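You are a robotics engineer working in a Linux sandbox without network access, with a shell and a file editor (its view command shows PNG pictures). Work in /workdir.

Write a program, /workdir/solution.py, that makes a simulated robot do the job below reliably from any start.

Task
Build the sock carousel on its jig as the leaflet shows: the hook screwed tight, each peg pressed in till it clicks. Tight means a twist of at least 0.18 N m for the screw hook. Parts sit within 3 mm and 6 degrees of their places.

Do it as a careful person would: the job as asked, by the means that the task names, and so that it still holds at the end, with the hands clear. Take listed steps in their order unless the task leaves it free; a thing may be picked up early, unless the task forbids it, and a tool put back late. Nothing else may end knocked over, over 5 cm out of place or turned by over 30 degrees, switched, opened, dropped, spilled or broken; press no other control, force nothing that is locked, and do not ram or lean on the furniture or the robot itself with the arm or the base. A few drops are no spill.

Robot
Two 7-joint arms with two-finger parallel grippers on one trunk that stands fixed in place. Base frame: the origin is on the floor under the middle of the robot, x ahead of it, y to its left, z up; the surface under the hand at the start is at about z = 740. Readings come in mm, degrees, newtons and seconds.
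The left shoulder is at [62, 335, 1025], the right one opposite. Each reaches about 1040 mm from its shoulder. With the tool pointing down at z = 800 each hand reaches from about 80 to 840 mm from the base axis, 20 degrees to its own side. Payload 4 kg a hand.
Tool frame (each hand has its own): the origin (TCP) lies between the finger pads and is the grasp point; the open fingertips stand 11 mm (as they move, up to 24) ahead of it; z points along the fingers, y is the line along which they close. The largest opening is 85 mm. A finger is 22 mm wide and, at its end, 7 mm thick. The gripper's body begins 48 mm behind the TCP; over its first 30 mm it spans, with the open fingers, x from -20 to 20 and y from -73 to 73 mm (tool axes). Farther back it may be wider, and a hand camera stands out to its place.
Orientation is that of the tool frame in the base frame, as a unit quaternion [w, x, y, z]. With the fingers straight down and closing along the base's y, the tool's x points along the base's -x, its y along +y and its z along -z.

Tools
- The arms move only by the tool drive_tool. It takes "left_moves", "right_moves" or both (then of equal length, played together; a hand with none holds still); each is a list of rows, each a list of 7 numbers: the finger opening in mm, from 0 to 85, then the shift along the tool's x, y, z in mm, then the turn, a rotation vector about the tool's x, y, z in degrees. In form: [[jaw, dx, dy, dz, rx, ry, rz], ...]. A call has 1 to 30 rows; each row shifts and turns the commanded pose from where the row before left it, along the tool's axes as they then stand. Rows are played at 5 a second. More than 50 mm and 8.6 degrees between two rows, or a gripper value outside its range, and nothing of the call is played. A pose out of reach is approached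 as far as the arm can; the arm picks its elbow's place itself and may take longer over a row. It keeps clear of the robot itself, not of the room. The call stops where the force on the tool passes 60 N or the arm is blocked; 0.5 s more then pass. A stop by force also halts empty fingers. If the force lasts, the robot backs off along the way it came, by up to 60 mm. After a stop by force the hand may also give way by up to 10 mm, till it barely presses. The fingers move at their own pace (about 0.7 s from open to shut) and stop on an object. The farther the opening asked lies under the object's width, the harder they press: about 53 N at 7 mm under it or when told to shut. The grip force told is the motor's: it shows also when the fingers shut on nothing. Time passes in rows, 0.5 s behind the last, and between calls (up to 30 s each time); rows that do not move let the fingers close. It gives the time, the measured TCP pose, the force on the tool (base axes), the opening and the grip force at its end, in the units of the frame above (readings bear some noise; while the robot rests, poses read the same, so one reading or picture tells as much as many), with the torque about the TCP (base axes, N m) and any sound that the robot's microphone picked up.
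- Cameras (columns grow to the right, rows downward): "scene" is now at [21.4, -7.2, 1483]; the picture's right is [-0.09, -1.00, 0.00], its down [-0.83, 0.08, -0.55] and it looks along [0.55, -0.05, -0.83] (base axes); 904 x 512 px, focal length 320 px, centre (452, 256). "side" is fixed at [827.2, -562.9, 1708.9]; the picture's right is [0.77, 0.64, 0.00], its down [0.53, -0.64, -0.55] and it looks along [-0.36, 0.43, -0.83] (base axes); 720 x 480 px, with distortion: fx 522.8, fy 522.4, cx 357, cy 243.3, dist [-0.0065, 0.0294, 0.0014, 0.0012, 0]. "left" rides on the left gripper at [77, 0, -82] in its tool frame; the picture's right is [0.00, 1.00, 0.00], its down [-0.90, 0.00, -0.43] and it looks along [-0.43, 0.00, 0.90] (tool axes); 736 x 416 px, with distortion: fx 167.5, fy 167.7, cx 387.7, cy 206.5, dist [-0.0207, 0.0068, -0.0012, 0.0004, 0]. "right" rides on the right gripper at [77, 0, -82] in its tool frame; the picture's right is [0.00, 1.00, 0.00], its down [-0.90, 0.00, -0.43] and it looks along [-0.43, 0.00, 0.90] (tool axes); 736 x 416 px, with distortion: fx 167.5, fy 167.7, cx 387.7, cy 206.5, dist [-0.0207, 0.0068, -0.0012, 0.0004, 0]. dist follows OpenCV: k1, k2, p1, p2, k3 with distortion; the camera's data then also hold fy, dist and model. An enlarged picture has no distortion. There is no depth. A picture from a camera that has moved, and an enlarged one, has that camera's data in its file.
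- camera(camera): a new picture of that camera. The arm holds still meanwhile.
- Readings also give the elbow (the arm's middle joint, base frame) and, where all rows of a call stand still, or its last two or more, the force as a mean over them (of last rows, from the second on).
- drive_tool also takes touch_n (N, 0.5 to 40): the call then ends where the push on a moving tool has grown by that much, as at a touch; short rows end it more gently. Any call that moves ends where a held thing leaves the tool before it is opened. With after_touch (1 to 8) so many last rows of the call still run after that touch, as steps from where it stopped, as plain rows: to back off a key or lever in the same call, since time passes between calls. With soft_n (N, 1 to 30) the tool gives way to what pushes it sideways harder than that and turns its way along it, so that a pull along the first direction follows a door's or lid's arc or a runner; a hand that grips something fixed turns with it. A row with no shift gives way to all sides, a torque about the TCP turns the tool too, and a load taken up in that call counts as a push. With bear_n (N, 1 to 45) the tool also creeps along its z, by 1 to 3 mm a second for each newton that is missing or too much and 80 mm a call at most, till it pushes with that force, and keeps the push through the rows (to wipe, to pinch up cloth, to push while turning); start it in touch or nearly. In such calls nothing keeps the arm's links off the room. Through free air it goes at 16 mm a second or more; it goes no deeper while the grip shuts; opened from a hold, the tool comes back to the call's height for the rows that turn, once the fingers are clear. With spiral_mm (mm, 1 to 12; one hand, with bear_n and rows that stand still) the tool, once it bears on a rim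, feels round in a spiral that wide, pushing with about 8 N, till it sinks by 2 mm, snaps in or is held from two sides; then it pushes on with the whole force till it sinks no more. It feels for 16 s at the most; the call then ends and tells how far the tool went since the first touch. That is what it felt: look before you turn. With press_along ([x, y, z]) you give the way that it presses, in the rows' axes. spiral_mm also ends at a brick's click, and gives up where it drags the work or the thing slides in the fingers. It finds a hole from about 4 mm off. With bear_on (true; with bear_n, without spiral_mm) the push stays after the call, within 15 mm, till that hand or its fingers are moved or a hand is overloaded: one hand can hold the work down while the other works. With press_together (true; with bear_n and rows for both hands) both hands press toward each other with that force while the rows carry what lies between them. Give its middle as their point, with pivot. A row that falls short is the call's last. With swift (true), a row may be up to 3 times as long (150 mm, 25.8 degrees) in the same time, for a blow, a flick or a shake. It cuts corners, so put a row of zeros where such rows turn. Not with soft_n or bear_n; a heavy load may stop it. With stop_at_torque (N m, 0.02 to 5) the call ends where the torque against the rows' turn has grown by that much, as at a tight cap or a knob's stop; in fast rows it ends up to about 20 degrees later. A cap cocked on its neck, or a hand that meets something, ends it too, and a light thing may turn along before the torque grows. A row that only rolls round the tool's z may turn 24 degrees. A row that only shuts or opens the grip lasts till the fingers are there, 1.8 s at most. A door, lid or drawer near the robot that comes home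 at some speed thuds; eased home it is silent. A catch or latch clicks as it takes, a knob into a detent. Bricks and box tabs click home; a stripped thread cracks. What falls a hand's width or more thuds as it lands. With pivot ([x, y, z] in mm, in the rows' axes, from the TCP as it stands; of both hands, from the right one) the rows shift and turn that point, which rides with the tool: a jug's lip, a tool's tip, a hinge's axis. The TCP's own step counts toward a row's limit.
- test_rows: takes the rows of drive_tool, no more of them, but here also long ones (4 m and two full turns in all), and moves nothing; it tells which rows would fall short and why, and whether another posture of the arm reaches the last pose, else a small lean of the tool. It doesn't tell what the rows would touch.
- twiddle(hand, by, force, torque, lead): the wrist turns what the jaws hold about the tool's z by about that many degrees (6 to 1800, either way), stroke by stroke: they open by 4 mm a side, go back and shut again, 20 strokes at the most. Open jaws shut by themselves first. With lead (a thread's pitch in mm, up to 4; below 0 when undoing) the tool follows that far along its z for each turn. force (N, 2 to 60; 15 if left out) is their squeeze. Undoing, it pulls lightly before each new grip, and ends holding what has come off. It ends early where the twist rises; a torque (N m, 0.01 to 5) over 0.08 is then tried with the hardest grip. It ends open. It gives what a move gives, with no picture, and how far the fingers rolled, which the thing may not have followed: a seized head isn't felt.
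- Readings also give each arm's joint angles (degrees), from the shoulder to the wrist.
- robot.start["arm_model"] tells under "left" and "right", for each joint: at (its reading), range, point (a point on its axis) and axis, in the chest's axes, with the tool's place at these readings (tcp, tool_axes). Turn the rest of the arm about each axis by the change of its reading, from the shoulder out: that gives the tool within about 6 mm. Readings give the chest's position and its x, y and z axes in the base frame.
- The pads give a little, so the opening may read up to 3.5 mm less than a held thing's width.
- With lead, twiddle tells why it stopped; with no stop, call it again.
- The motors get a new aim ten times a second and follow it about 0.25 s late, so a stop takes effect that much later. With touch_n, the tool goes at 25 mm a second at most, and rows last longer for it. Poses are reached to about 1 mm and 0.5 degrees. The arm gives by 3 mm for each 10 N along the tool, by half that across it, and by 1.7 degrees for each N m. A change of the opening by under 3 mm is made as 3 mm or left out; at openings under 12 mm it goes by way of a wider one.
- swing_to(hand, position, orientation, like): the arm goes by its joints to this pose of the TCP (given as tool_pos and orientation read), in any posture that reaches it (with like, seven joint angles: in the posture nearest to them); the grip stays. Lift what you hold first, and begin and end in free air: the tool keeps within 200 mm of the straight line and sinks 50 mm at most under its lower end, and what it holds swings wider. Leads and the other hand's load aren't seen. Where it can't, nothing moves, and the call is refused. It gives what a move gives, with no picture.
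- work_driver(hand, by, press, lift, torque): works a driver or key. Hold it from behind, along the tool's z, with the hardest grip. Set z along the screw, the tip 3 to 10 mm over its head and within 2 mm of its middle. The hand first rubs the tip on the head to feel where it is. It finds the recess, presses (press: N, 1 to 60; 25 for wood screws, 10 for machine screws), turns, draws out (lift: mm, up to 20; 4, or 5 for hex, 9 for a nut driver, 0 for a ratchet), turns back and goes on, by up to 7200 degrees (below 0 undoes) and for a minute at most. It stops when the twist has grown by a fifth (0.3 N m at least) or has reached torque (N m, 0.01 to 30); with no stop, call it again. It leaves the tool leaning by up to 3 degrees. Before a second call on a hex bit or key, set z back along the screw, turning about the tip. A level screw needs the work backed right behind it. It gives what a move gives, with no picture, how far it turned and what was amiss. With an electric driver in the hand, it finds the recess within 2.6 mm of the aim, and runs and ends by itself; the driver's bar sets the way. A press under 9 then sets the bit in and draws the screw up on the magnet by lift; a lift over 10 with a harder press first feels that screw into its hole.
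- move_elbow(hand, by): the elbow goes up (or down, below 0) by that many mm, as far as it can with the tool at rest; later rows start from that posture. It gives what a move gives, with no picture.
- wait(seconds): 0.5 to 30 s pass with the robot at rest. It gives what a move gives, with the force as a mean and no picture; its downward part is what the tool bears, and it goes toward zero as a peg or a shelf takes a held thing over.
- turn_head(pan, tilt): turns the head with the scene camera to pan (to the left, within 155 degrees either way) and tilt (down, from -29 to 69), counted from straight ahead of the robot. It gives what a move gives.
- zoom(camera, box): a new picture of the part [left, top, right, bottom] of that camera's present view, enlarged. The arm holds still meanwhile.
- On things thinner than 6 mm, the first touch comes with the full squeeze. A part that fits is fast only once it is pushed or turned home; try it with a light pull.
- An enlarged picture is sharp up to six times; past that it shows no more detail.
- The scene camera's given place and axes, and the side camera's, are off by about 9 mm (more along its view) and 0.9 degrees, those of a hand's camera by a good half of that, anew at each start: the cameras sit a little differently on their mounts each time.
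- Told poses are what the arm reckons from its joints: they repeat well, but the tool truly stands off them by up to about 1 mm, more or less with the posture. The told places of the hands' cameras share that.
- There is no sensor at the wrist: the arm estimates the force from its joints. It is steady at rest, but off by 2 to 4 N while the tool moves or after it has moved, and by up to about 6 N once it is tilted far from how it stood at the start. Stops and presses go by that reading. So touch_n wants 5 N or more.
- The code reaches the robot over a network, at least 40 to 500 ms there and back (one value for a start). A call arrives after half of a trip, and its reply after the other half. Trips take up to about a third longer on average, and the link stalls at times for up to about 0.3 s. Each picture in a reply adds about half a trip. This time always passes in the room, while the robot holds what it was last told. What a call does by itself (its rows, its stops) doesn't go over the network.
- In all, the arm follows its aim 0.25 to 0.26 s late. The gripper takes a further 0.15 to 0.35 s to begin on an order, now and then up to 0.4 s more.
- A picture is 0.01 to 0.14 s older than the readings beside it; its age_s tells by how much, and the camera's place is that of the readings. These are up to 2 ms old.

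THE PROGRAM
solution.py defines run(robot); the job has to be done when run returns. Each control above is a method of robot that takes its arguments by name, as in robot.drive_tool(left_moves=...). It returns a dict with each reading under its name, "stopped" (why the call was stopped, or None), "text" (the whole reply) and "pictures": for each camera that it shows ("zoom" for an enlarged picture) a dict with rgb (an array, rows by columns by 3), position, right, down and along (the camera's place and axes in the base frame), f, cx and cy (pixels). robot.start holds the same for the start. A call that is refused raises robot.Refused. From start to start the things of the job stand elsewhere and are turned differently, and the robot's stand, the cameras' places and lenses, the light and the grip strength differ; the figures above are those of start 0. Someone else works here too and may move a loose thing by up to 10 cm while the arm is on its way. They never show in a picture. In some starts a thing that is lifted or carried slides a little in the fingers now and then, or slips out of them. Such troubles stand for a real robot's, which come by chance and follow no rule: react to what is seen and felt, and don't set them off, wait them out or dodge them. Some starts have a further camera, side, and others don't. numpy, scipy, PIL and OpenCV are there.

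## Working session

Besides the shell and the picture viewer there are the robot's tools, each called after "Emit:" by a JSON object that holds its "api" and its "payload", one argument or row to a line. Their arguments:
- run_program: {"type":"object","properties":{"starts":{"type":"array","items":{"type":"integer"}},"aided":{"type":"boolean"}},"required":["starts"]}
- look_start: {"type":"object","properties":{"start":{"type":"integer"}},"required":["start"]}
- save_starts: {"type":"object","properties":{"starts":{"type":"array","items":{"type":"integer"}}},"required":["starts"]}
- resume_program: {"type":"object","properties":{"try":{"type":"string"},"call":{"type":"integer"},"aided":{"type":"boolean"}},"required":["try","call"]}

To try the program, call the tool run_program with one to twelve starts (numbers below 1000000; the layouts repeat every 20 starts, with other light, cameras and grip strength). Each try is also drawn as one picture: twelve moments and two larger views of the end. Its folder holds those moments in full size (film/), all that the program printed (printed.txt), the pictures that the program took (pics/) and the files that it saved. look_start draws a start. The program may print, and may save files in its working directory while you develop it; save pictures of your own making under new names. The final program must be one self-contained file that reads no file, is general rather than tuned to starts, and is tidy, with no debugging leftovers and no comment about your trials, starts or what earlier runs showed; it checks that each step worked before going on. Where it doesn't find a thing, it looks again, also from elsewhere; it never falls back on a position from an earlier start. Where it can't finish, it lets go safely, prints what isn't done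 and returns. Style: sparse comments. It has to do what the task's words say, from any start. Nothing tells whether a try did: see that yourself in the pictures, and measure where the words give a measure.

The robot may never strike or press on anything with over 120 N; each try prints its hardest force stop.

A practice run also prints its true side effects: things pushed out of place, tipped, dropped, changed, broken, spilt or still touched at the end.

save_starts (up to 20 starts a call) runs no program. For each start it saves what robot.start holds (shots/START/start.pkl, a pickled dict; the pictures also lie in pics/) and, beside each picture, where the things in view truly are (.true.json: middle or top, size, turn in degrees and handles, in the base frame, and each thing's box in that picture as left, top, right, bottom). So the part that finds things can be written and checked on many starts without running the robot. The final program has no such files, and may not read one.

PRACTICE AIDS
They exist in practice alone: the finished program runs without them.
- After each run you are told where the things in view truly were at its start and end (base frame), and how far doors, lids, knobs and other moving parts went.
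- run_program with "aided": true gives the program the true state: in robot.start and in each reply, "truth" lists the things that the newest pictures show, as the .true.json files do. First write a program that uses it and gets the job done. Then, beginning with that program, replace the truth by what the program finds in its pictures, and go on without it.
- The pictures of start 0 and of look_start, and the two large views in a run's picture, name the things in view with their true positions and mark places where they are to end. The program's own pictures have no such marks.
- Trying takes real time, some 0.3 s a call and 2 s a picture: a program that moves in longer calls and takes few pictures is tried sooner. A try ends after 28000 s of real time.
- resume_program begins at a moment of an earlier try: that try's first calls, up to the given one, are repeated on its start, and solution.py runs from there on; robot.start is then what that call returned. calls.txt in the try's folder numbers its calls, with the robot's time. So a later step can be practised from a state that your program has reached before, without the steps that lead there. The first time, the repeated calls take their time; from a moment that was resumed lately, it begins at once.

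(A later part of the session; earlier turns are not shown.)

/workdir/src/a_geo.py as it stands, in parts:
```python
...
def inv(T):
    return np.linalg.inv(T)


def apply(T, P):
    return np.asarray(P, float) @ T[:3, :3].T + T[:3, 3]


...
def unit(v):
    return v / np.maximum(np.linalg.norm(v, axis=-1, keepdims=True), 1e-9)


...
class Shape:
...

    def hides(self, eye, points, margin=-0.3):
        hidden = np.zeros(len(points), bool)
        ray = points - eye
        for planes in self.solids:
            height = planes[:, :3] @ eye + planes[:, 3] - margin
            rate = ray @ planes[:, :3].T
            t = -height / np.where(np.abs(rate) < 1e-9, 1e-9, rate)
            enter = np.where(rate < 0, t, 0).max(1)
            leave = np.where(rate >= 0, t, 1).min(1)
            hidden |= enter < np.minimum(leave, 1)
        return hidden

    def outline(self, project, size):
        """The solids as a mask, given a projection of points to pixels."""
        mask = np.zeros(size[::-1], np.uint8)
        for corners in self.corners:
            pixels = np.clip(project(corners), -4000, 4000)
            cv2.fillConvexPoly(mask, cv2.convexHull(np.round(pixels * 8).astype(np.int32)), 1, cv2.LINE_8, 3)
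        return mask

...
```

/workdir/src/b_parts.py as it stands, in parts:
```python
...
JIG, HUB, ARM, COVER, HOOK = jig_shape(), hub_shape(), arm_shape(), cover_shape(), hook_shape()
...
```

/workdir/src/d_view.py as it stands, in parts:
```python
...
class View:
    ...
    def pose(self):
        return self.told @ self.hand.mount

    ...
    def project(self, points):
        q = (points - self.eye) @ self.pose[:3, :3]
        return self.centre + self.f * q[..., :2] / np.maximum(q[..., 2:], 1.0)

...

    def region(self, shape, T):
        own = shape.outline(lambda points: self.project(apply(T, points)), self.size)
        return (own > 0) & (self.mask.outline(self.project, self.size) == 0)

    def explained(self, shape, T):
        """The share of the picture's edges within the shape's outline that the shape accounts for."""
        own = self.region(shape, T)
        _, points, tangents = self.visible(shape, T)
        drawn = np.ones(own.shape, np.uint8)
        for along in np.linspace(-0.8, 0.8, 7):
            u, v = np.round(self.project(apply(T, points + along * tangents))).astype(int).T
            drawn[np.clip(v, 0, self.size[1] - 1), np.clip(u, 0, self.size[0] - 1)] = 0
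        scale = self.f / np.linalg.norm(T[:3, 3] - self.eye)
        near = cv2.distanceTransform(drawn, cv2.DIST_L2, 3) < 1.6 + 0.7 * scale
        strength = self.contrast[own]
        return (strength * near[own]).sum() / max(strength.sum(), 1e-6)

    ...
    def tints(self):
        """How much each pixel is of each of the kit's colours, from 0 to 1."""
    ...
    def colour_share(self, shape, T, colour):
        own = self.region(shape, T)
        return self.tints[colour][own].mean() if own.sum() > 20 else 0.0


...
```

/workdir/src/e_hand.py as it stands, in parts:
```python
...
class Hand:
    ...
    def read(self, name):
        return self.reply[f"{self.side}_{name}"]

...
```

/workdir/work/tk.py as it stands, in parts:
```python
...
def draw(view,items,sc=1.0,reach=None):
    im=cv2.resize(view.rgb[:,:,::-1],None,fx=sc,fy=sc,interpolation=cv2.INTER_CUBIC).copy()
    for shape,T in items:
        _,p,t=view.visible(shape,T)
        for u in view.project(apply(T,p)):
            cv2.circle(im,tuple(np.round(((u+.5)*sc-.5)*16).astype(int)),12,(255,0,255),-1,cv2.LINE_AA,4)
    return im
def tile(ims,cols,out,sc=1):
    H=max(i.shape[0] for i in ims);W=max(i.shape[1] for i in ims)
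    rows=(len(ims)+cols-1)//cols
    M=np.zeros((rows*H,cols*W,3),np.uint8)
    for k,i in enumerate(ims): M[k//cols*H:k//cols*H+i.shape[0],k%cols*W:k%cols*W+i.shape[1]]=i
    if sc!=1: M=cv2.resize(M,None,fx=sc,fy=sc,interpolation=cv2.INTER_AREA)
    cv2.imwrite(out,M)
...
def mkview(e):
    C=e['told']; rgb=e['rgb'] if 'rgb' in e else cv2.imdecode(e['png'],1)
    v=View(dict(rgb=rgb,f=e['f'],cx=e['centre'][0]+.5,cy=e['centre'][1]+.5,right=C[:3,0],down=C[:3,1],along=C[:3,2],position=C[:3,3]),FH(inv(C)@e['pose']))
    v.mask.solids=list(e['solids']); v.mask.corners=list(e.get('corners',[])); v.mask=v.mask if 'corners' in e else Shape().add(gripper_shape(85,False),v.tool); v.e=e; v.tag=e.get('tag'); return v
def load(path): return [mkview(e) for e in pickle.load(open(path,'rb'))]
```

```bash
cd /workdir; cat src/g_plan.py src/y_run.py work/dbg2.py work/tk.py work/mk.sh
```

```text
# ---------------------------------------------------------------- planning

HOVER = 60.0    # how far over a grip the hand stops to look
BACK = 70.0     # how far the hands draw back from a part that they pass


def spare(room, tools, gap, load=np.zeros((0, 3))):
    """The least room, in mm, that the gripper and its load have to spare at these tool poses."""
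    points, needs = gripper_cloud(round(gap))
    points, needs = np.vstack([points, load]), np.r_[needs, np.full(len(load), 3.0)]
    world = np.vstack([apply(T, points) for T in tools])
    gaps = np.minimum(room.clearance(world), world[:, 2] - TABLE)
    return (gaps.reshape(len(tools), -1) - needs).min()


def cheapest(options):
    """Of (cost, check, value), the value that is cheapest once its slow check is added, and that cost."""
    found, least = None, np.inf
    for cost, check, value in sorted(options, key=lambda option: option[0]):
        if cost >= least:
            break
        cost += check()
        if cost < least:
            found, least = value, cost
    return found, least


class Stance:
    """A hand that comes from above to hold a part at a pose with a grip."""

    def __init__(self, hand, pose, grip, room, hover=HOVER):
        self.hand, self.pose, self.grip, self.room, self.hover = hand, pose, grip, room, hover
        self.tool = pose @ grip.pose
        self.above = shift(z=hover) @ self.tool
        self.jaw = min(grip.width + 20, 82)
        self.strain = np.inf
        lean = tilt(self.tool @ FLIP)
        if lean < 33:
            self.strain = max(hand.strain(self.tool), hand.strain(self.above)) + (lean / 20) ** 2 + grip.cost / 2
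            self.strain += 1.5 * sum(max(apart(T, self.tool)) < 12 for T in hand.failed)

    @cached_property
    def squeeze(self):
        """A cost for want of room. It also narrows the opening where that helps."""
        width = self.grip.width
        tools = [shift(z=z) @ self.tool for z in (3, 18, 38, self.hover)]
        shut = spare(self.room, tools[:1], width)
        if shut < 0:
            return np.inf
        costs = {}
        for more, cost in ((22, 0.0), (14, 0.1), (8, 0.6)) if width else ((0, 0.0),):
            free = min(shut, spare(self.room, tools, width + more))
            costs[width + more] = cost + 2 * ramp(-free, -3.2, 0) if free >= 0 else np.inf
            if free > 3.2:
                break
        self.jaw = min(costs, key=costs.get)
        return costs[self.jaw]


def stances(hand, poses, grips, room, hover=HOVER):
    made = (Stance(hand, pose, grip, room, hover) for pose in poses for grip in grips)
    return [stance for stance in made if stance.strain < np.inf]


def easiest(options):
    return cheapest((stance.strain, lambda s=stance: s.squeeze, stance) for stance in options)[0]


def direct(takes, gives):
    """The best of the stances for picking up that also serves for setting down, and the cost of both."""
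    onward = {}
    for give in gives:
        onward.setdefault((give.hand, give.grip), []).append(give)
    return cheapest((take.strain + give.strain, lambda t=take, g=give: t.squeeze + g.squeeze, take)
                    for take in takes for give in onward.get((take.hand, take.grip), ()))


def route(hand, goal, room):
    """Poses to the goal that rise no higher than needed and keep the wrist off its stops, or None."""
    start = hand.aim
    gap = hand.gap if hand.part else max(hand.gap, hand.jaw)
    load = apply(inv(hand.hold.pose), hand.part.kind.shape.cloud) if hand.part else np.zeros((0, 3))
    enough = min(16, spare(room, [start], gap, load), spare(room, [goal], gap, load)) - 1.5
    rolled = -hand.sign * hand.read("joint angles")[6]

    def rolls(poses):
        return np.unwrap([rolled] + [hand.posture(T)[2] for T in [start, *poses]], period=360)[1:]

    extra = min((0, 360, -360), key=lambda more: np.abs(rolls(between(start, goal, more))).max() + abs(more) / 99)
    for height in np.arange(min(start[2, 3], goal[2, 3]), TABLE + 480, 25):
        A, B = (shift(z=max(height - T[2, 3], 0)) @ T for T in (start, goal))
        poses = [hand.within_reach(T) for T in between(start, A) + between(A, B, extra) + between(B, goal)] or [goal]
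        middles = [shift(*(T - U)[:3, 3] / 2) @ U for T, U in zip([start, *poses], poses)]
        if spare(room, poses + middles, gap, load) >= enough:
            return poses
    return None


def passing_jaws(hold, grip):
    """Openings with which one hand can let go and the other take hold, or None where they'd clash."""
    far = shift(z=TABLE + 1000)
    jaws = []
    for mine, other in ((hold, grip), (grip, hold)):
        room = Shape().add(gripper_shape(other.width), far @ other.pose)
        tools = [far @ mine.pose @ shift(z=-back) for back in (0, 20, 45)]
        jaws.append(next((mine.width + more for more in (22, 12) if spare(room, tools, mine.width + more) > 0), None))
    return jaws if all(jaws) else None


def meeting(giver, hold, taker, grip, room, x):
    """The part's pose in the air at which the hands can best pass it, and the cost."""
    a, b = hold.pose[:3, 2], grip.pose[:3, 2]
    across = unit(a - b)
    up = -unit(a + b + 0.01 * hold.pose[:3, 0])
    up = unit(up - across * (up @ across))
    R = np.eye(4)
    R[:3, :3] = [taker.sign * np.cross(across, up), taker.sign * across, up]
    R = R @ shift(*-(hold.pose + grip.pose)[:3, 3] / 2)
    pitches = range(0, 360, 30) if a @ b < -0.6 else (0, 25, -25)
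    options = []
    for y, z, pitch in product(range(-250, 251, 100), range(110, 380, 45), pitches):
        T = shift(x, y, TABLE + z) @ turn(y=pitch) @ R
        ways = [(hand, own.width, [T @ own.pose, T @ own.pose @ shift(z=-BACK)])
                for hand, own in ((giver, hold), (taker, grip))]
        cost = z / 150 + sum(max(map(hand.strain, tools)) + 1.5 * sum(max(apart(U, tools[0])) < 12 for U in hand.failed)
                             for hand, _, tools in ways)
        options.append((cost, lambda w=ways: 0 if all(spare(room, t, g + 22) > 25 for _, g, t in w) else np.inf, T))
    return cheapest(options)


def run(robot):
    job = Builder(robot)
    try:
        job.build()
        print("The carousel is built.")
    except GiveUp as reason:
        print(f"Stopped: {reason}. Not done:", ", ".join(seat.kind.name for seat in job.seats if not seat.done))
    for hand in job.hands:
        job.park(hand)


# ======== development only
import pickle, time, traceback
np.set_printoptions(precision=2, suppress=True, linewidth=200)
VIEWS, FITS = [], []
def ps(T): return f"{T[:3,3]} rv{rotvec(T)}"
def dump(): pickle.dump(dict(views=VIEWS, fits=FITS), open('log2.pkl', 'wb'))
NCALL = [0]
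def _wrap():
    global fit
    z0, d0, f0 = Hand.zoom, Hand.drive, fit
    def zoom(self, middle, share):
        v = z0(self, middle, share); v.n = len(VIEWS)
        VIEWS.append(dict(png=cv2.imencode('.jpg', v.rgb, [1, 97])[1], f=v.f, centre=v.centre, told=v.told, pose=v.pose, solids=v.mask.solids, corners=v.mask.corners, side=self.side, gap=self.gap, call=NCALL[0], truth=LAST.get('truth')))
        return v
    def drive(self, rows, **o):
        r = d0(self, rows, **o)
        if r['stopped'] or r.get('heard') or 'out of reach' in r['text']:
            print(f"      [{NCALL[0]}] t{r['t']} {self.side} {self.pose[:3,3]} F{self.read('force')} gap {self.gap} heard {r.get('heard')} {'OUT OF REACH' if 'out of reach' in r['text'] else ''} {str(r['stopped'])[:170]}")
        return r
    def fit2(views, shape, T, spread=FLAT, reaches=FINE):
        T2, s = f0(views, shape, T, spread, reaches)
        who = [f.name for f in traceback.extract_stack()[-5:-1]]
        v = views[0]
        if not {'lying', 'refine'} & set(who):
            VIEWS[v.n].update(solids=v.mask.solids, corners=v.mask.corners)
            _, p, _ = v.visible(shape, T2)
            who = [w for w in who if w not in ('match', 'best_lie', '<listcomp>', '<genexpr>')][-1]
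            FITS.append(dict(view=v.n, who=who, T0=T, T=T2, share=s, px=v.project(apply(T2, p)).astype(np.float32)))
            print(f"    v{v.n} {who} {ps(inv(T) @ T2)} {s:.2f}")
        return T2, s
    Hand.zoom, Hand.drive, fit = zoom, drive, fit2
    def traced(cls, name, after=None):
        f = getattr(cls, name)
        def g(self, *a, **k):
            tag = ' '.join(x.side if isinstance(x, Hand) else x.kind.name + (f'#{self.seats.index(x)}' if isinstance(x, Seat) else '') if hasattr(x, 'kind') else '' for x in a)
            print(f"[{NCALL[0]}] t{LAST.get('t')} {name} {tag}")
            r = f(self, *a, **k)
            if after: after(self, r, *a)
            return r
        setattr(cls, name, g)
    traced(Bench, 'survey', lambda j, r: print('   ', [(p.kind.name, p.pose[:3, 3].round().tolist(), round(tilt(p.pose))) for p in j.loose if p.lie or tilt(p.pose) > 5], [p.kind.name[0] for p in j.loose if p.kind.shape is PEG]))
    traced(Bench, 'calibrate', lambda j, r, h: print('   mount', ps(h.mount), 'jig', ps(inv(j.jig) @ h.jig)))
    traced(Carrier, 'pick', lambda j, r, h, *a: print('    gap', h.read('finger_gap'), 'lean', round(tilt(h.pose @ FLIP)), 'posture', np.round(h.posture(h.pose)), 'j', h.read('joint angles')[5:], 'elbow', h.read('elbow')))
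    traced(Builder, 'insert', lambda j, r, h, *a: print('    miss', (h.pose - r @ h.hold.pose @ h.bias)[:3, 3], 'F', h.force, 'posture', np.round(h.posture(h.pose)), 'j', h.read('joint angles')[5:], 'elbow', h.read('elbow')))
    for n in ('pass_on', 'set_down'): traced(Carrier, n)
    traced(Builder, 'screw', lambda j, r, h, *a: print('    elbow', h.read('elbow')))
    traced(Builder, 'press')
    t0 = Builder.twist
    def twist(self, hand, angle, *a, **k):
        r = t0(self, hand, angle, *a, **k)
        if angle > 0: print(f"      twist {angle:.0f} {hand.pose[:3,3]} F{hand.force} Tz {hand.read('torque')[2]} j7 {hand.read('joint angles')[6]} gap {hand.read('finger_gap')} elbow {hand.read('elbow')}")
        return r
    Builder.twist = twist
_wrap()
LAST = {}
class Spy:
    def __init__(self, robot): self._r = robot; self.start = robot.start; self.Refused = robot.Refused
    def __getattr__(self, name):
        f = getattr(self._r, name)
        def g(**k):
            r = f(**k); NCALL[0] += 1
            LAST.update({x: r[x] for x in ('t', 'truth') if x in r})
            if name == 'test_rows' and 'would fall short' in r['text']: print('      TEST', r['text'][:260].replace('\n', ' '))
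            return r
        return g
_run = run
def run(robot):
    t = time.time()
    try: _run(Spy(robot))
    finally: dump(); print(f'real {time.time() - t:.0f}s robot {LAST.get("t")} calls {NCALL[0]} views {len(VIEWS)}')
import sys,glob,pickle,json,os
for f in sorted(glob.glob('/workdir/src/[a-y]_*.py')): exec(compile(open(f).read(),f,'exec'))
np.set_printoptions(precision=2, suppress=True, linewidth=200)
def draw(view,items,sc=1.0,reach=None):
    im=cv2.resize(view.rgb[:,:,::-1],None,fx=sc,fy=sc,interpolation=cv2.INTER_CUBIC).copy()
    for shape,T in items:
        _,p,t=view.visible(shape,T)
        for u in view.project(apply(T,p)):
            cv2.circle(im,tuple(np.round(((u+.5)*sc-.5)*16).astype(int)),12,(255,0,255),-1,cv2.LINE_AA,4)
    return im
def tile(ims,cols,out,sc=1):
    H=max(i.shape[0] for i in ims);W=max(i.shape[1] for i in ims)
    rows=(len(ims)+cols-1)//cols
    M=np.zeros((rows*H,cols*W,3),np.uint8)
    for k,i in enumerate(ims): M[k//cols*H:k//cols*H+i.shape[0],k%cols*W:k%cols*W+i.shape[1]]=i
    if sc!=1: M=cv2.resize(M,None,fx=sc,fy=sc,interpolation=cv2.INTER_AREA)
    cv2.imwrite(out,M)
def ps(T): return f"{T[:3,3]} rv{rotvec(T)}"
def fitdims(build,dims,free,stage,nv,spread,reaches):
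    """stage(v)-> list of (view,T); joint fit of dims"""
    dims=dict(dims); v=np.zeros(nv); spread=np.r_[spread,np.full(len(free),3.)]
    for reach in reaches:
        sh=build(**dims); pairs=[]
        for view,T in stage(v):
            idx,p,t=view.visible(sh,T)
            pairs.append((idx,apply(inv(T),view.eye),*view.find_edges(apply(T,p),t@T[:3,:3].T,reach)))
        weight=np.concatenate([p[-1] for p in pairs])
        def mis(u,s): return np.concatenate([((view.project(apply(T,s.edges(eye)[0][idx]))-px)*n).sum(1) for (view,T),(idx,eye,px,n,_) in zip(stage(u),pairs)])
        m=mis(v,sh); J=[(mis(v+.01*e,sh)-m)/.01 for e in np.eye(nv)]
        for k in free:
            for eps in (1e-4,-1e-4):
                s2=build(**{**dims,k:dims[k]+eps})
                if len(s2.points)==len(sh.points) and len(s2.cores)==len(sh.cores): break
            J.append((mis(v,s2)-m)/eps)
        J=np.stack(J,1); left=m
        for soft in (reach,reach/2,reach/4,reach/4):
            w=weight/(1+(left/soft)**2)**2/.25
            st=-np.linalg.solve(J.T@(J*w[:,None])+np.diag(spread**-2.),J.T@(w*m)+np.r_[v,np.zeros(len(free))]/spread**2); left=m+J@st
        v=v+st[:nv]
        for k,x in zip(free,st[nv:]): dims[k]+=x
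    stage(v)
    print('median miss',np.median(np.abs(left[weight>.3])),'share',np.mean((weight>.15)&(np.abs(left)<.4)))
    print({k:round(float(x),2) for k,x in dims.items()})
    return v,dims
class FH:
    def __init__(self,mount=np.eye(4)): self.mount=mount
def mkview(e):
    C=e['told']; rgb=e['rgb'] if 'rgb' in e else cv2.imdecode(e['png'],1)
    v=View(dict(rgb=rgb,f=e['f'],cx=e['centre'][0]+.5,cy=e['centre'][1]+.5,right=C[:3,0],down=C[:3,1],along=C[:3,2],position=C[:3,3]),FH(inv(C)@e['pose']))
    v.mask.solids=list(e['solids']); v.mask.corners=list(e.get('corners',[])); v.mask=v.mask if 'corners' in e else Shape().add(gripper_shape(85,False),v.tool); v.e=e; v.tag=e.get('tag'); return v
def load(path): return [mkview(e) for e in pickle.load(open(path,'rb'))]
#!/bin/bash
cd /workdir; cat src/[a-y]_*.py "$@" > solution.py; python -c "compile(open('solution.py').read(),'s','exec')"; wc -l solution.py
```

```bash
cd /workdir; cat src/h_job.py
```

```text
# ---------------------------------------------------------------- the job

class GiveUp(Exception):
    """The job can't be finished."""


class Bench:
    """What stands on the table, and moves among it."""

    def __init__(self, robot):
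        self.robot = robot
        self.hands = [Hand(robot, "left"), Hand(robot, "right")]
        self.jig = self.rest = self.leaflet = None
        self.seats = carousel()
        self.loose = []

    def other(self, hand):
        return self.hands[hand is self.hands[0]]

    def holder(self):
        return next((hand for hand in self.hands if hand.part), None)

    def built(self, jig, without=None):
        s = Shape().add(JIG, jig, False)
        for seat in self.seats:
            if seat.filled and seat is not without:
                s.add(seat.kind.shape, jig @ seat.place, False)
        return s

    def room(self, hand, without=None):
        """All that stands on the table but one part or seat."""
        jig = self.jig if hand.jig is None else hand.jig
        s = Shape() if jig is None else self.built(jig, without)
        things = [(part.kind.shape, part.pose) for part in self.loose if part is not without]
        for shape, T in [(REST, self.rest), (LEAFLET, self.leaflet), *things]:
            if T is not None:
                s.add(shape, T, False)
        return s

    def travel(self, hand, goal, *onward, alone=True):
        """Goes to the goal; False, with no move, where that or the poses after it can't be reached."""
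        other = self.other(hand)
        if alone:
            self.park(other)
        poses = route(hand, goal, self.room(hand).add(gripper_shape(other.gap), other.pose))
        if poses is None or not hand.can([*poses, *onward]):
            return False
        if not hand.go(*poses):
            raise Mishap(f"the {hand.side} hand was stopped on its way")
        hand.aim = hand.pose
        return True

    def park(self, hand):
        goal = downward(300, 470 * hand.sign, 1060, 180 + 30 * hand.sign)
        if np.linalg.norm((hand.pose - goal)[:3, 3]) > 30 and not self.travel(hand, goal, alone=False):
            raise Mishap(f"the {hand.side} hand can't get out of the way")

    def overhead(self, stations):
        """Pictures straight down from high over the table."""
        views = []
        for hand in self.hands:
            for x, y in stations:
                poses = [downward(x, y * hand.sign, 1080, yaw) for yaw in (90, -90)]
                pose = min(poses, key=lambda T: apart(T, hand.pose)[1] + 20 * hand.strain(T))
                if self.travel(hand, pose, alone=False):
                    views.append(hand.zoom((hand.lens["cx"], 0), 0.6))
        return views

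    def calibrate(self, hand):
        """Finds how the hand's camera truly sits, from pictures of the jig from all sides."""
        room, middle, views = self.room(hand), self.jig[:3, 3] + (0, 0, 50), []
        outward = np.degrees(np.arctan2(*(middle - hand.shoulder)[1::-1]))
        sense = np.sign(hand.posture(hand.pose)[2]) or 1
        for roll, lean in zip(np.linspace(140, -140, 7) * sense, (18, -15, 15, -20, 0, 20, -15)):
            for share in (1, 0.5, 0, -0.5):
                T = shift(*middle) @ turn(z=outward + 180 + roll) @ turn(y=lean * share) @ FLIP @ CAMERA
                T = hand.within_reach(shift(*middle - T[:3, 3]) @ T @ shift(z=-250) @ inv(CAMERA))
                if spare(room, [T], 85) > 20 and hand.posture(T)[1] < 112 and self.travel(hand, T):
                    views.append(hand.look(apply(self.jig, JIG.cloud), 15))
                    views[-1].mask.add(REST, self.rest)
                    break

        def stage(v):
            hand.mount, hand.jig = nudge(v[:6]), self.jig @ nudge(v[6:])
            return [(view, JIG, hand.jig) for view in views]

        spread = (5, 5, 7, 0.6, 0.6, 0.6, 12, 12, 3, 0.2, 0.2, 3)
        if len(views) < 4 or solve(stage, spread, (12, 10, 8, 6, 4, 3, 2, 1.5, 1, 0.7, 0.7))[1] < 0.35:
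            hand.mount, hand.jig = np.eye(4), None
            raise Mishap(f"the {hand.side} camera doesn't show the jig clearly")

    def survey(self):
        """Finds the jig, the rest, the leaflet and the loose parts, looking from more places while one is missing."""
        views = []
        for stations in (((480, 80), (480, 380)), ((620, 250), (320, 250)), ((650, 420), (300, 420))):
            views += self.overhead(stations)
            if self.find_stands(Survey(views)):
                for hand in self.hands[::-1]:
                    if hand.jig is None:
                        self.calibrate(hand)
                if self.find_parts(Survey(views)):
                    return
        if any(hand.jig is None for hand in self.hands):
            raise Mishap("the jig, the peg rest or the leaflet isn't seen")

    def find_stands(self, survey):
        jig = survey.jig() if self.hands[0].jig is None else self.hands[0].jig
        if jig is None:
            return False
        self.jig = shift(*jig[:2, 3], TABLE) @ turn(z=45 + wrap(heading(jig) - 45, 90))
        survey.known = self.built(self.jig)
        rest, leaflet = survey.rest(), survey.leaflet()
        self.rest = self.rest if rest is None else rest
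        self.leaflet = self.leaflet if leaflet is None else leaflet
        return self.rest is not None and self.leaflet is not None

    def find_parts(self, survey):
        """True where all the parts that are still needed are found."""
        self.find_stands(survey)
        wanted = [seat.kind for seat in self.seats if not seat.filled]
        self.loose = survey.pegs(self.rest)
        survey.known.add(REST, self.rest).add(LEAFLET, self.leaflet)
        for part in self.loose + [hand.part for hand in self.hands if hand.part]:
            if part.kind in wanted:
                wanted.remove(part.kind)
        lying = survey.lying(wanted)
        self.loose += lying
        return len(lying) == len(wanted)


class Carrier(Bench):
    """Picks parts up, passes them from hand to hand and sets them down."""

    def seat_stances(self, hand, seat, grips):
        goals = [hand.jig @ seat.place @ turn(z=a) for a in seat.kind.turns]
        return stances(hand, goals, grips, self.room(hand), seat.kind.entry + 14)

    def best_pass(self, giver, hold, gives):
        """The other hand's grip, the openings and the part's pose for passing it on, and the cost."""
        taker, room = self.other(giver), self.room(giver)
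        by_grip = {}
        for give in gives:
            if give.hand is taker:
                by_grip.setdefault(give.grip, []).append(give)
        best, least = None, np.inf
        for grip, options in by_grip.items():
            jaws = passing_jaws(hold, grip)
            if jaws and easiest(options):
                pose, cost = meeting(giver, hold, taker, grip, room, max(self.jig[0, 3] - 60, 400))
                if cost + grip.cost < least:
                    best, least = (grip, jaws, pose), cost + grip.cost
        return best, least

    def takes(self, part, more=Shape()):
        return [take for hand in self.hands
                for take in stances(hand, [part.pose], part.kind.grips, self.room(hand, part).add(more))]

    def gives(self, seat):
        return [give for hand in self.hands for give in self.seat_stances(hand, seat, seat.kind.grips)]

    def plan_pick(self, seat, parts):
        """The part to pick up for the seat and the stance for it, leaving suitable parts for its like."""
        parts = parts or [part for part in self.loose if part.kind is seat.kind]
        seats = [seat] + [s for s in self.seats if s.kind is seat.kind and not s.filled and s is not seat]
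        takes, gives = [self.takes(part) for part in parts], [self.gives(s) for s in seats[:len(parts)]]
        costs = [[min(direct(mine, ends)[1], 12) for mine in takes] for ends in gives]
        first = linear_sum_assignment(costs)[1][0] if parts else None
        for k in sorted(range(len(parts)), key=lambda k: k != first):
            take = direct(takes[k], gives[0])[0] or self.indirect(takes[k], gives[0])
            if take:
                return parts[k], take
        raise Mishap(f"no {seat.kind.name} is seen where a hand can get at it")

    def indirect(self, takes, gives):
        """The best pick for passing the part to the other hand, or else for setting it down elsewhere."""
        def passing(take):
            return take.squeeze + (take.squeeze < np.inf and self.best_pass(take.hand, take.grip, gives)[1] / 4)
        return cheapest((take.strain + 0.25, partial(passing, take), take) for take in takes)[0] or easiest(takes)

    def fetch(self, plan):
        """Picks up the part that plan() names, planning anew if it lies otherwise than thought."""
        for _ in range(8):
            part, take = plan()
            if take is None:
                break
            hand, expected = take.hand, part.pose
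            hand.jaw = take.jaw
            if not self.travel(hand, take.above, take.tool):
                hand.failed.append(take.tool)
                continue
            self.sight(hand, part)
            if max(apart(expected, part.pose)) < 8:
                self.pick(hand, part, take.grip)
                return hand
        raise Mishap(f"the {part.kind.name} can't be reached")

    def set_down(self, hand):
        """Lays the held part on a free spot of the table, within reach of both hands if there is one."""
        part, room = hand.part, self.room(hand)
        spots = np.array([apply(self.jig @ turn(z=-45), (x, y, 8)) for x in range(-40, 160, 45)
                          for y in range(-450, 451, 45)])
        needed = np.ptp(part.kind.shape.cloud, axis=0).max() / 2 + 35
        free = room.clearance(spots, needed + 40) - needed
        options = []
        for (x, y, _), width in zip(spots[free > 0], free[free > 0]):
            far = max(np.hypot(*(h.shoulder[:2] - (x, y))) for h in self.hands)
            for lie, yaw in product(part.kind.lies, range(0, 360, 30)):
                pose = shift(x, y, hand.jig[2, 3]) @ turn(z=yaw) @ lie.pose
                for stance in stances(hand, [pose], [hand.hold], room):
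                    cost = stance.strain + 4 * ramp(far, 600, 850) - width / 40
                    options.append((cost, lambda s=stance: s.squeeze, (stance, lie)))
        found, _ = cheapest(options)
        if found is None or not self.travel(hand, found[0].above, found[0].tool):
            raise GiveUp(f"there is no way to set the {part.kind.name} down")
        stance, part.lie = found
        hand.go(shift(z=-3) @ stance.tool @ hand.bias, step=4, touch_n=6)
        hand.release(stance.jaw)
        part.pose = stance.pose
        self.loose.append(part)
        hand.rise(HOVER)

    def make_way(self):
        """Moves parts that the carousel's arms would hem in while they can still be reached."""
        arms = Shape()
        for seat in self.seats:
            if seat.kind.shape is ARM and not seat.filled:
                arms.add(ARM, self.jig @ seat.place, False)
        for part in [part for part in self.loose if part.lie and arms.solids]:
            if not easiest(self.takes(part, arms)) and easiest(self.takes(part)):
                self.set_down(self.fetch(lambda: (part, easiest(self.takes(part)))))

    def sight(self, hand, part):
        """Looks closely at a loose part and corrects its pose."""
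        kind = part.kind
        shape = HEAD if kind.shape is PEG and not part.lie else kind.shape
        view = hand.look(apply(part.pose, shape.cloud), 14)
        view.mask.add(self.room(hand, part))
        if part.lie:
            ground = part.pose @ inv(part.lie.pose)
            ground[2, 3] = hand.jig[2, 3]
            score, part.lie, ground = best_lie([view], kind.lies, ground, (8, 6, *FINE))
            part.pose = ground @ part.lie.pose
        else:
            score, part.pose = match([view], shape, part.pose, (10, 10, 1.5, 0, 0, 10))
        if score < 0.25 or view.colour_share(shape, part.pose, kind.colour) < 0.3:
            raise Mishap(f"the {kind.name} isn't where it was")

    def pick(self, hand, part, grip):
        tool = part.pose @ grip.pose @ hand.bias
        hand.go(shift(z=HOVER - 8) @ tool)
        hand.go(tool, step=8, touch_n=8)
        if (hand.pose - tool)[2, 3] > 3:
            hand.failed.append(tool)
            raise Mishap(f"the fingers met something on the way to the {part.kind.name}")
        self.loose.remove(part)
        hand.take(part, Grip(grip.pose, grip.width))
        if abs(hand.gap - grip.width) > 4:
            hand.release(grip.width + 22 if grip.width < 60 else 85)
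            raise Mishap(f"the fingers didn't shut squarely on the {part.kind.name}")
        if not hand.rise(max(HOVER, part.kind.entry + 25)):
            raise Mishap(f"the {part.kind.name} didn't come up")

    def check_held(self, hand):
        """Measures how the part sits in the fingers."""
        hand.check_hold()
        kind = hand.part.kind
        held = Shape().add(kind.shape, inv(hand.hold.pose))
        view = hand.look(apply(hand.pose, held.cloud), 12)
        T, share = fit([view], held, view.tool, (3, 1, 3, 1, 4, 2), FINE)
        if share < 0.3:
            raise Mishap(f"the {kind.name} isn't seen clearly in the fingers")
        hand.hold.pose = hand.hold.pose @ inv(T) @ view.tool

    def pass_on(self, giver, seat):
        """Gives the part to the other hand, in a grip that suits the seat. False where there is none."""
        taker, part = self.other(giver), giver.part
        self.check_held(giver)
        plan, _ = self.best_pass(giver, giver.hold, self.seat_stances(taker, seat, seat.kind.grips))
        if plan is None:
            return False
        grip, (opening, taker.jaw), pose = plan
        for hand, tool, back in ((giver, pose @ giver.hold.pose, 0), (taker, pose @ grip.pose, BACK)):
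            if not self.travel(hand, tool @ shift(z=-back), tool @ shift(z=back - BACK), alone=hand is giver):
                hand.failed.append(tool)
                raise Mishap(f"the hands can't meet to pass the {part.kind.name}")
        self.check_held(giver)
        pose = giver.pose @ inv(giver.bias) @ inv(giver.hold.pose)
        view = taker.look(apply(pose, part.kind.shape.cloud))
        view.mask.add(gripper_shape(giver.gap), giver.pose)
        pose, share = fit([view], part.kind.shape, pose, (2, 2, 2, 1, 1, 1))
        tool = pose @ grip.pose @ taker.bias
        if share < 0.25 or not taker.go(tool @ shift(z=10 - BACK)) or not taker.go(tool, step=6, touch_n=8):
            taker.go(tool @ shift(z=-BACK), step=10)
            raise Mishap(f"the {taker.side} hand can't take the {part.kind.name}")
        giver.check_hold()
        taker.take(part, Grip(grip.pose, grip.width))
        giver.release(opening)
        giver.go(giver.aim @ shift(z=-BACK), step=12)
        self.park(giver)
        return True


class Builder(Carrier):
    """Builds the parts in."""

    def locate(self, hand, seat, goal):
        """Corrects the goal by a look at what carries the seat."""
        base = seat.base
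        shape, T = (base.kind.shape, hand.jig @ base.place) if base else (JIG, hand.jig)
        view = hand.look(apply(T, shape.cloud))
        if base:
            view.mask.add(self.built(hand.jig, base))
        if hand.part:
            view.mask.add(hand.part.kind.shape, view.tool @ inv(hand.hold.pose), False)
        found, share = fit([view], shape, T, (2, 2, 0, 0, 0, 0 if shape is COVER else 3))
        if share < 0.25:
            raise Mishap(f"the place for the {seat.kind.name} doesn't look as it should")
        if seat.kind.shape is ARM:
            pin = apply(goal, (-66, 0, 0))
            return shift(*apply(found @ inv(T), pin) - pin) @ goal
        return found @ inv(T) @ goal

    def insert(self, hand, seat, stance):
        """Lowers the held part into the seat, trying a little to each side where it catches."""
        kind = seat.kind
        if not self.travel(hand, stance.above, stance.tool):
            hand.failed.append(stance.tool)
            raise Mishap(f"the place for the {kind.name} can't be reached that way")
        hand.clicked = False
        for dx, dy in ((0, 0), (0, 0), (0, 0.8), (0, -0.8), (0.8, 0), (-0.8, 0)):
            self.check_held(hand)
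            goal = self.locate(hand, seat, stance.pose)
            tool = goal @ shift(dx, dy) @ hand.hold.pose @ hand.bias
            hand.go(shift(z=stance.hover) @ tool @ inv(hand.pose) @ hand.aim, step=10)
            hand.settle(shift(z=kind.entry + 2) @ tool)
            hand.go(shift(z=-kind.entry - (3 if kind.shape is PEG else 5)) @ hand.aim,
                    step=max(1.5, kind.entry / 27), touch_n=7)
            height = (hand.pose - tool)[2, 3]
            if height < 2.5 or kind.shape is HOOK:
                return goal
            hand.rise(stance.hover - height, 6)
            hand.aim = hand.pose
        raise Mishap(f"the {kind.name} doesn't go in")

    def inspect(self, hand, seat, goal):
        """Whether the part sits in the seat."""
        kind = seat.kind
        shape = HEAD if kind.shape is PEG else kind.shape
        view = hand.look(apply(goal, shape.cloud))
        view.mask.add(self.built(hand.jig, seat))
        score, T = match([view], shape, goal, (2, 2, 2, 1.5, 1.5, 0 if shape is COVER else 3))
        off = np.linalg.norm(apply(T, shape.cloud) - apply(goal, shape.cloud), axis=1).max()
        return score > 0.25 and off < 4 and view.colour_share(shape, T, kind.colour) > 0.3

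    def fill(self, seat, parts=None):
        hand = self.holder() or self.fetch(partial(self.plan_pick, seat, parts))
        options = self.seat_stances(hand, seat, [hand.hold])
        if seat.kind.shape is HOOK:
            options = [stance for stance in options if 115 < hand.posture(stance.tool)[2] < 150]
        stance = easiest(options)
        if stance is None:
            if not self.pass_on(hand, seat):
                self.set_down(hand)
            return
        goal = self.insert(hand, seat, stance)
        if seat.kind.shape is HOOK:
            self.screw(hand, seat)
            return
        hand.release(stance.jaw)
        seat.filled, seat.done = True, seat.kind.shape is not PEG or hand.clicked
        hand.rise(45)
        if not self.inspect(hand, seat, goal):
            seat.filled = seat.done = False
            raise Mishap(f"the {seat.kind.name} doesn't sit in its place")

    def twist(self, hand, angle, drop=0.0, **options):
        """Rolls the tool about its axis; clockwise from above is positive."""
        start, n = hand.aim, int(np.ceil(abs(angle) / (12 if options else 22.5)))
        return hand.go(*[start @ shift(z=drop * k / n) @ turn(z=angle * k / n) for k in range(1, n + 1)],
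                       spin=24, **options)

    def screw(self, hand, seat):
        """Screws the hook, which the hand holds on the stud's tip, down till it is tight."""
        part, hold = hand.part, hand.hold
        hand.go(hand.aim @ shift(z=4.5), step=1.5)
        self.twist(hand, hand.posture(hand.aim)[2] + 100, 5)
        seat.filled = True
        hand.release(62)
        axis = hand.aim @ inv(hold.pose)
        for _ in range(20):
            self.twist(hand, -180)
            hand.pause()
            slack = hand.read("torque")[2]
            hand.take(part, hold)
            if not self.twist(hand, 180, 0.6, stop_at_torque=0.3):
                break
            hand.release(62)
        for _ in range(20):
            self.twist(hand, 2.5)
            hand.pause()
            if hand.read("torque")[2] - slack > 0.55:
                seat.done = True
                break
        seat.place = shift(z=seat.place[2, 3]) @ turn(z=heading(inv(hand.jig) @ hand.pose @ inv(hold.pose)))
        hand.release(40)
        hand.rise(70)
        if not seat.done:
            raise GiveUp("hook")

    def press(self, seats):
        """Presses pegs home with shut fingertips. Of two, each hand holds the carousel down for the other."""
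        options = [[stance for hand in self.hands
                    for stance in stances(hand, [hand.jig @ seat.place], THUMBS, self.room(hand, seat), 25)]
                   for seat in seats]
        chosen, _ = cheapest((sum(s.strain for s in group), lambda g=group: crowding(g), group)
                             for group in product(*options) if len({s.hand for s in group}) == len(group))
        if chosen is None:
            raise GiveUp(f"a {seats[0].kind.name} can't be reached to press it")
        tools = []
        for seat, stance in zip(seats, chosen):
            hand = stance.hand
            hand.jaw = 0.0
            if not self.travel(hand, stance.above, stance.tool, alone=not tools):
                hand.failed.append(stance.tool)
                raise Mishap(f"the {seat.kind.name} can't be pressed that way")
            tools.append(self.locate(hand, seat, stance.pose) @ stance.grip.pose @ hand.bias)
        hands = [stance.hand for stance in chosen]
        for hand, tool in zip(hands, tools):
            hand.go(shift(z=5) @ tool @ inv(hand.pose) @ hand.aim, step=6)
            hand.pause()
            hand.clicked = False
        free = [hand.force for hand in hands]
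        self.together(hands, -10)
        for hand, seat, zero in zip(hands, seats, free):
            rest = hand.aim
            while not (seat.done or hand.clicked):
                hand.pause()
                push = hand.force - zero
                if push[2] > 48 or not hand.go(shift(*np.clip(push[:2] / 5, -1, 1), -3) @ hand.aim) \
                        or (rest - hand.aim)[2, 3] > 45:
                    break
            seat.done |= hand.clicked
            hand.go(rest, step=5)
        self.together(hands, 40)
        if not all(seat.done for seat in seats):
            raise Mishap(f"a {seats[0].kind.name} didn't click")

    def together(self, hands, height):
        """Moves the hands up or down at once."""
        moves = {}
        for hand in hands:
            moves[f"{hand.side}_moves"], aims = hand.rows([shift(z=height * k / 6) @ hand.aim for k in range(1, 7)])
            hand.aim = aims[-1]
        reply = self.robot.drive_tool(**moves)
        for hand in hands:
            hand.reply = reply
            hand.clicked |= "snap" in str(reply.get("heard"))

    def advance(self):
        """Takes the next step of the leaflet, the seats farthest from the pegs' hand first."""
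        kind = next(seat.kind for seat in self.seats if not seat.done)
        shoulder = self.hands[int(self.rest[1, 3] < self.jig[1, 3])].shoulder
        todo = sorted((seat for seat in self.seats if seat.kind is kind and not seat.done),
                      key=lambda seat: -np.linalg.norm((self.jig @ seat.place)[:3, 3] - shoulder))
        empty = [seat for seat in todo if not seat.filled]
        if kind.shape is not PEG:
            self.fill((empty or todo)[0])
        elif empty:
            self.fill_slot(todo, empty)
        elif kind is KINDS["red"]:
            self.press(todo[:1])
        else:
            alike = [seat for seat in self.seats if seat.kind is kind]
            self.press([todo[0], min(alike, key=lambda seat: seat.place[:2, 3] @ todo[0].place[:2, 3])])

    def fill_slot(self, todo, empty):
        """A peg for a slot that is hard to serve goes by way of a near one, where the other hand takes it."""
        def cost(parts, seat):
            return direct([take for part in parts for take in self.takes(part)], self.gives(seat))[1]

        holder = self.holder()
        if holder:
            served = (seat for seat in empty if easiest(self.seat_stances(holder, seat, [holder.hold])))
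            return self.fill(next(served, empty[0]))
        far, pegs = empty[0], [part for part in self.loose if part.kind is empty[0].kind]
        straight = cost(pegs, far)
        for near in todo[:todo.index(far):-1] if straight > 3 else ():
            part = Part(near.kind, self.jig @ near.place)
            was, near.filled = near.filled, False
            if cost([part], far) < straight - 1:
                if was:
                    self.loose.append(part)
                    return self.fill(far, [part])
                if cost(pegs, near) < 3:
                    return self.fill(near)
            near.filled = was
        return self.fill(far)

    def recover(self):
        for hand in self.hands:
            hand.aim = hand.pose
            if not hand.part:
                if hand.pose[2, 3] < 960:
                    hand.go(hand.within_reach(shift(z=HOVER) @ hand.aim), step=10)
                hand.grip(85)
        self.survey()

    def build(self):
        lost, mishaps = True, 0
        while not all(seat.done for seat in self.seats):
            try:
                if lost:
                    self.recover()
                    lost = False
                    if not self.holder():
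                        self.make_way()
                self.advance()
            except Mishap as mishap:
                print(f"Looking again: {mishap}.")
                lost, mishaps = True, mishaps + 1
                if mishaps > 12:
                    raise GiveUp("too much went wrong") from mishap


def crowding(group):
    """A cost for want of room, with the hands in these stances at once."""
    if len(group) == 2 and spare(Shape().add(gripper_shape(0), group[0].tool), [group[1].tool], 0) < 25:
        return np.inf
    return sum(stance.squeeze for stance in group)
```

```bash
cd /workdir; cat > work/t7.py <<'EOF'
exec(open('/workdir/work/tk.py').read())
L=pickle.load(open('runs/022_start0/log2.pkl','rb'))
ims=[]
for f in L['fits']:
    v=mkview(L['views'][f['view']])
    if f['who'] in('inspect','sight'):
        print(f['who'],f['share'],v.explained(HUB,f['T']),v.colour_share(HUB,f['T'],'white'))
    if f['who']=='inspect':
        ims.append(draw(v,[(HUB,f['T'])])); ims.append(np.dstack([(v.tints['white']*255).astype(np.uint8)]*3))
tile(ims,2,'work/o.png')
EOF
python work/t7.py
```

```text
sight 0.8774193548387097 0.71689403 0.4886175
sight 0.5668380462724936 0.5592209 0.47330904
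sight 0.5011820330969267 0.46945545 0.4272584
sight 0.5583437892095358 0.5337454 0.46599793
inspect 0.8368146214099217 0.0 0.0
```

View /workdir/work/o.png

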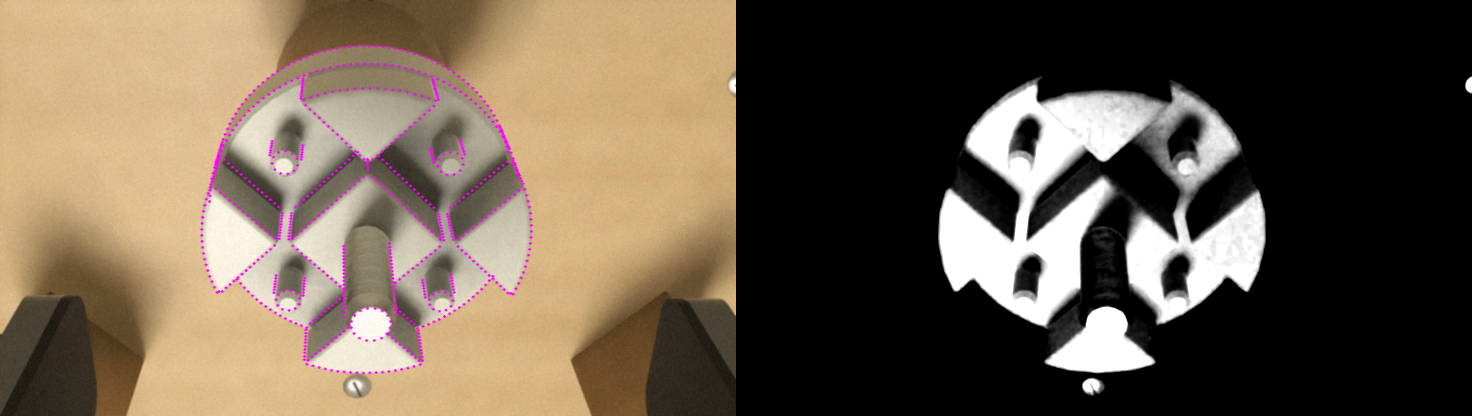

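```bash
cd /workdir; python - <<'EOF'
import re
p='src/a_geo.py'; s=open(p).read()
old=s[s.index("    def hides(self"):s.index("    def outline(self")]
new='''    def depth(self, eye, rays, margin=0.0):
        """How far each ray, of unit length, goes before it meets a solid."""
        first = np.full(len(rays), np.inf)
        for planes, corners in zip(self.solids, self.corners):
            cone = unit(corners - eye)
            axis = unit(cone.sum(0))
            width = (cone @ axis).min()
            near = np.flatnonzero(rays @ axis > (width - 0.002 if width > 0 else -1))
            if len(near):
                rate = rays[near] @ planes[:, :3].T
                t = (margin - planes[:, :3] @ eye - planes[:, 3]) / np.where(np.abs(rate) < 1e-9, 1e-9, rate)
                enter = np.where(rate < 0, t, 0).max(1)
                enter[enter >= np.where(rate >= 0, t, np.inf).min(1)] = np.inf
                first[near] = np.minimum(first[near], enter)
        return first

    def hides(self, eye, points, margin=-0.3):
        return self.depth(eye, unit(points - eye), margin) < np.linalg.norm(points - eye, axis=1)

'''
s=s.replace(old,new); open(p,'w').write(s)
p='src/d_view.py'; s=open(p).read()
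old=s[s.index("    def region(self"):s.index("    def explained(self")]
new='''    def region(self, shape, T):
        """Rows and columns of pixels that show the shape at T."""
        rows, columns = np.nonzero(shape.outline(lambda points: self.project(apply(T, points)), self.size))
        some = np.linspace(0, len(rows) - 1, min(len(rows), 4999)).astype(int)
        rows, columns = rows[some], columns[some]
        rays = unit(np.c_[np.c_[columns, rows] - self.centre, np.full(len(some), self.f)]) @ self.pose[:3, :3].T
        own = shape.depth(apply(inv(T), self.eye), rays @ T[:3, :3], 0.2)
        seen = own < self.mask.depth(self.eye, rays)
        return rows[seen], columns[seen]

'''
s=s.replace(old,new)
s=s.replace("drawn = np.ones(own.shape, np.uint8)","drawn = np.ones(self.size[::-1], np.uint8)")
s=s.replace("return self.tints[colour][own].mean() if own.sum() > 20 else 0.0","return self.tints[colour][own].mean() if len(own[0]) > 20 else 0.0")
open(p,'w').write(s)
p='src/h_job.py'; s=open(p).read()
s=s.replace("if mishaps > 12:","if mishaps > 2:")
open(p,'w').write(s)
EOF
python work/t7.py; work/mk.sh work/dbg2.py
```

```text
sight 0.8774193548387097 0.72107905 0.48802105
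sight 0.5668380462724936 0.564112 0.4728568
sight 0.5011820330969267 0.4683835 0.42597005
sight 0.5583437892095358 0.53624046 0.46740726
inspect 0.8368146214099217 0.638673 0.5258212
1713 solution.py
```

Emit:
{"api": "run_program", "payload": {
  "starts": [0],
  "aided": true
}}

```text
start 0: the program ran to its end; ended at 205 s after 135 calls; force stops 0; side effects: pc arm2 is still touched; picture: runs/023_start0/film.png
truly, at the start (base frame, mm): carousel hub middle [621.0, -120.0, 763.0], turned 48.0 degrees; carousel arm middle [403.0, 220.0, 746.0], turned 57.0 degrees; carousel arm middle [657.0, 194.0, 746.0], turned -67.0 degrees; carousel arm middle [517.0, 270.0, 746.0], turned -108.0 degrees; carousel arm middle [725.0, 437.0, 746.0], turned -78.0 degrees; hub cover middle [487.0, -458.0, 745.0], turned 24.0 degrees; red hanging peg middle [410.0, -183.0, 787.0], turned -87.0 degrees; yellow hanging peg middle [473.0, -229.0, 787.0], turned -87.0 degrees; red hanging peg middle [475.0, -279.0, 787.0], turned -87.0 degrees; yellow hanging peg middle [419.0, -333.0, 787.0], turned -87.0 degrees; red hanging peg middle [413.0, -233.0, 787.0], turned -87.0 degrees; yellow hanging peg middle [470.0, -179.0, 787.0], turned -87.0 degrees; red hanging peg middle [416.0, -283.0, 787.0], turned -87.0 degrees; yellow hanging peg middle [478.0, -329.0, 787.0], turned -87.0 degrees; screw hook middle [581.0, -246.0, 751.0], turned 168.0 degrees; peg rest middle [444.0, -256.0, 775.0], turned -87.0 degrees
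truly, at the end (base frame, mm): carousel hub middle [513.0, 51.0, 833.0], turned 135.0 degrees; carousel arm middle [403.0, 220.0, 746.0], turned 57.0 degrees; carousel arm middle [657.0, 194.0, 746.0], turned -67.0 degrees; carousel arm middle [307.0, 473.0, 1035.0], turned 30.0 degrees; carousel arm middle [725.0, 437.0, 746.0], turned -78.0 degrees; hub cover middle [487.0, -458.0, 745.0], turned 24.0 degrees; red hanging peg middle [410.0, -183.0, 787.0], turned -87.0 degrees; yellow hanging peg middle [473.0, -229.0, 787.0], turned -87.0 degrees; red hanging peg middle [475.0, -279.0, 787.0], turned -87.0 degrees; yellow hanging peg middle [419.0, -333.0, 787.0], turned -87.0 degrees; red hanging peg middle [413.0, -233.0, 787.0], turned -87.0 degrees; yellow hanging peg middle [470.0, -179.0, 787.0], turned -87.0 degrees; red hanging peg middle [416.0, -283.0, 787.0], turned -87.0 degrees; yellow hanging peg middle [478.0, -329.0, 787.0], turned -87.0 degrees; screw hook middle [581.0, -246.0, 751.0], turned 168.0 degrees; peg rest middle [444.0, -256.0, 775.0], turned -87.0 degrees
rm', [406.0, 220.0, 740.0], 0), ('arm', [728.0, 439.0, 740.0], 0), ('cover', [487.0, -459.0, 740.0], 0), ('arm', [660.0, 195.0, 740.0], 0), ('hook', [572.0, -287.0, 754.0], 96), ('hub', [621.0, -120.0, 740.0], 0)] ['y', 'y', 'r', 'r', 'y', 'r', 'y', 'r']
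    v18 sight [-0.71 -0.45  0.  ] rv[0.   0.   0.05] 0.88
    v18 sight [-0.81 -0.17  0.  ] rv[ 0.    0.   -8.27] 0.57
    v18 sight [-0.81  0.15  0.  ] rv[0.  0.  0.4] 0.49
    v18 sight [-0.71  0.44  0.  ] rv[0.  0.  5.6] 0.54
[65] t88.7 pick right hub 
    gap 58.0 lean 0 posture [ 607.   60. -108.] j [59.9, -108.8] elbow [371.1, -231.1, 1290.2]
[69] t97.0 insert right hub#0 
    v19 check_held [-1.08 -0.06  0.39] rv[0.28 0.02 0.03] 0.80
    v20 locate [-0.22  0.08  0.  ] rv[0.   0.   0.05] 0.70
    miss [ 0.07  0.66 -0.51] F [-0.5 -0.7  4.6] posture [605.  60. -40.] j [62.4, -53.3] elbow [353.0, -178.0, 1286.1]
    v21 inspect [ 0.6  -0.56 -0.51] rv[-0.13  0.04  0.23] 0.85
    v22 sight [ 0.77 -1.29  0.  ] rv[0.  0.  0.1] 0.94
    v22 sight [-0.97  1.29  0.  ] rv[0.   0.   0.11] 0.63
[87] t128.6 pick left arm 
    gap 20.0 lean 0 posture [ 477.   44. -100.] j [47.7, 78.4] elbow [322.1, 396.0, 1348.1]
[91] t137.5 insert left arm#1 
    v23 check_held [ 0.16 -0.08 -0.46] rv[ 0.03 -0.03 -0.07] 0.94
    v24 locate [-0.  0.  0.] rv[-0. -0. -0.] 0.00
Looking again: the place for the arm doesn't look as it should.
[96] t145.4 survey 
    [('arm', [727.0, 439.0, 740.0], 0), ('cover', [487.0, -458.0, 740.0], 0), ('arm', [658.0, 196.0, 740.0], 0), ('arm', [404.0, 220.0, 740.0], 0), ('hook', [573.0, -287.0, 754.0], 96)] ['y', 'y', 'r', 'r', 'y', 'r', 'y', 'r']
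[108] t159.3 insert left arm#1 
    v29 check_held [ 0.07  0.03 -0.11] rv[ 0.02 -0.21 -0.04] 0.92
    v30 locate [-0.  0.  0.] rv[-0. -0. -0.] 0.00
Looking again: the place for the arm doesn't look as it should.
[115] t173.5 survey 
    [('arm', [727.0, 439.0, 740.0], 0), ('cover', [487.0, -458.0, 740.0], 0), ('arm', [658.0, 196.0, 740.0], 0), ('arm', [404.0, 220.0, 740.0], 0), ('hook', [573.0, -287.0, 754.0], 96)] ['y', 'y', 'r', 'r', 'y', 'r', 'y', 'r']
[127] t187.3 insert left arm#1 
    v35 check_held [ 0.04 -0.03 -0.15] rv[ 0.05 -0.06 -0.  ] 0.94
    v36 locate [-0.  0.  0.] rv[-0. -0. -0.] 0.00
Looking again: the place for the arm doesn't look as it should.
Stopped: too much went wrong. Not done: arm, arm, arm, arm, cover, hook, red peg, red peg, red peg, red peg, yellow peg, yellow peg, yellow peg, yellow peg
real 174s robot 204.5 calls 135 views 37
```

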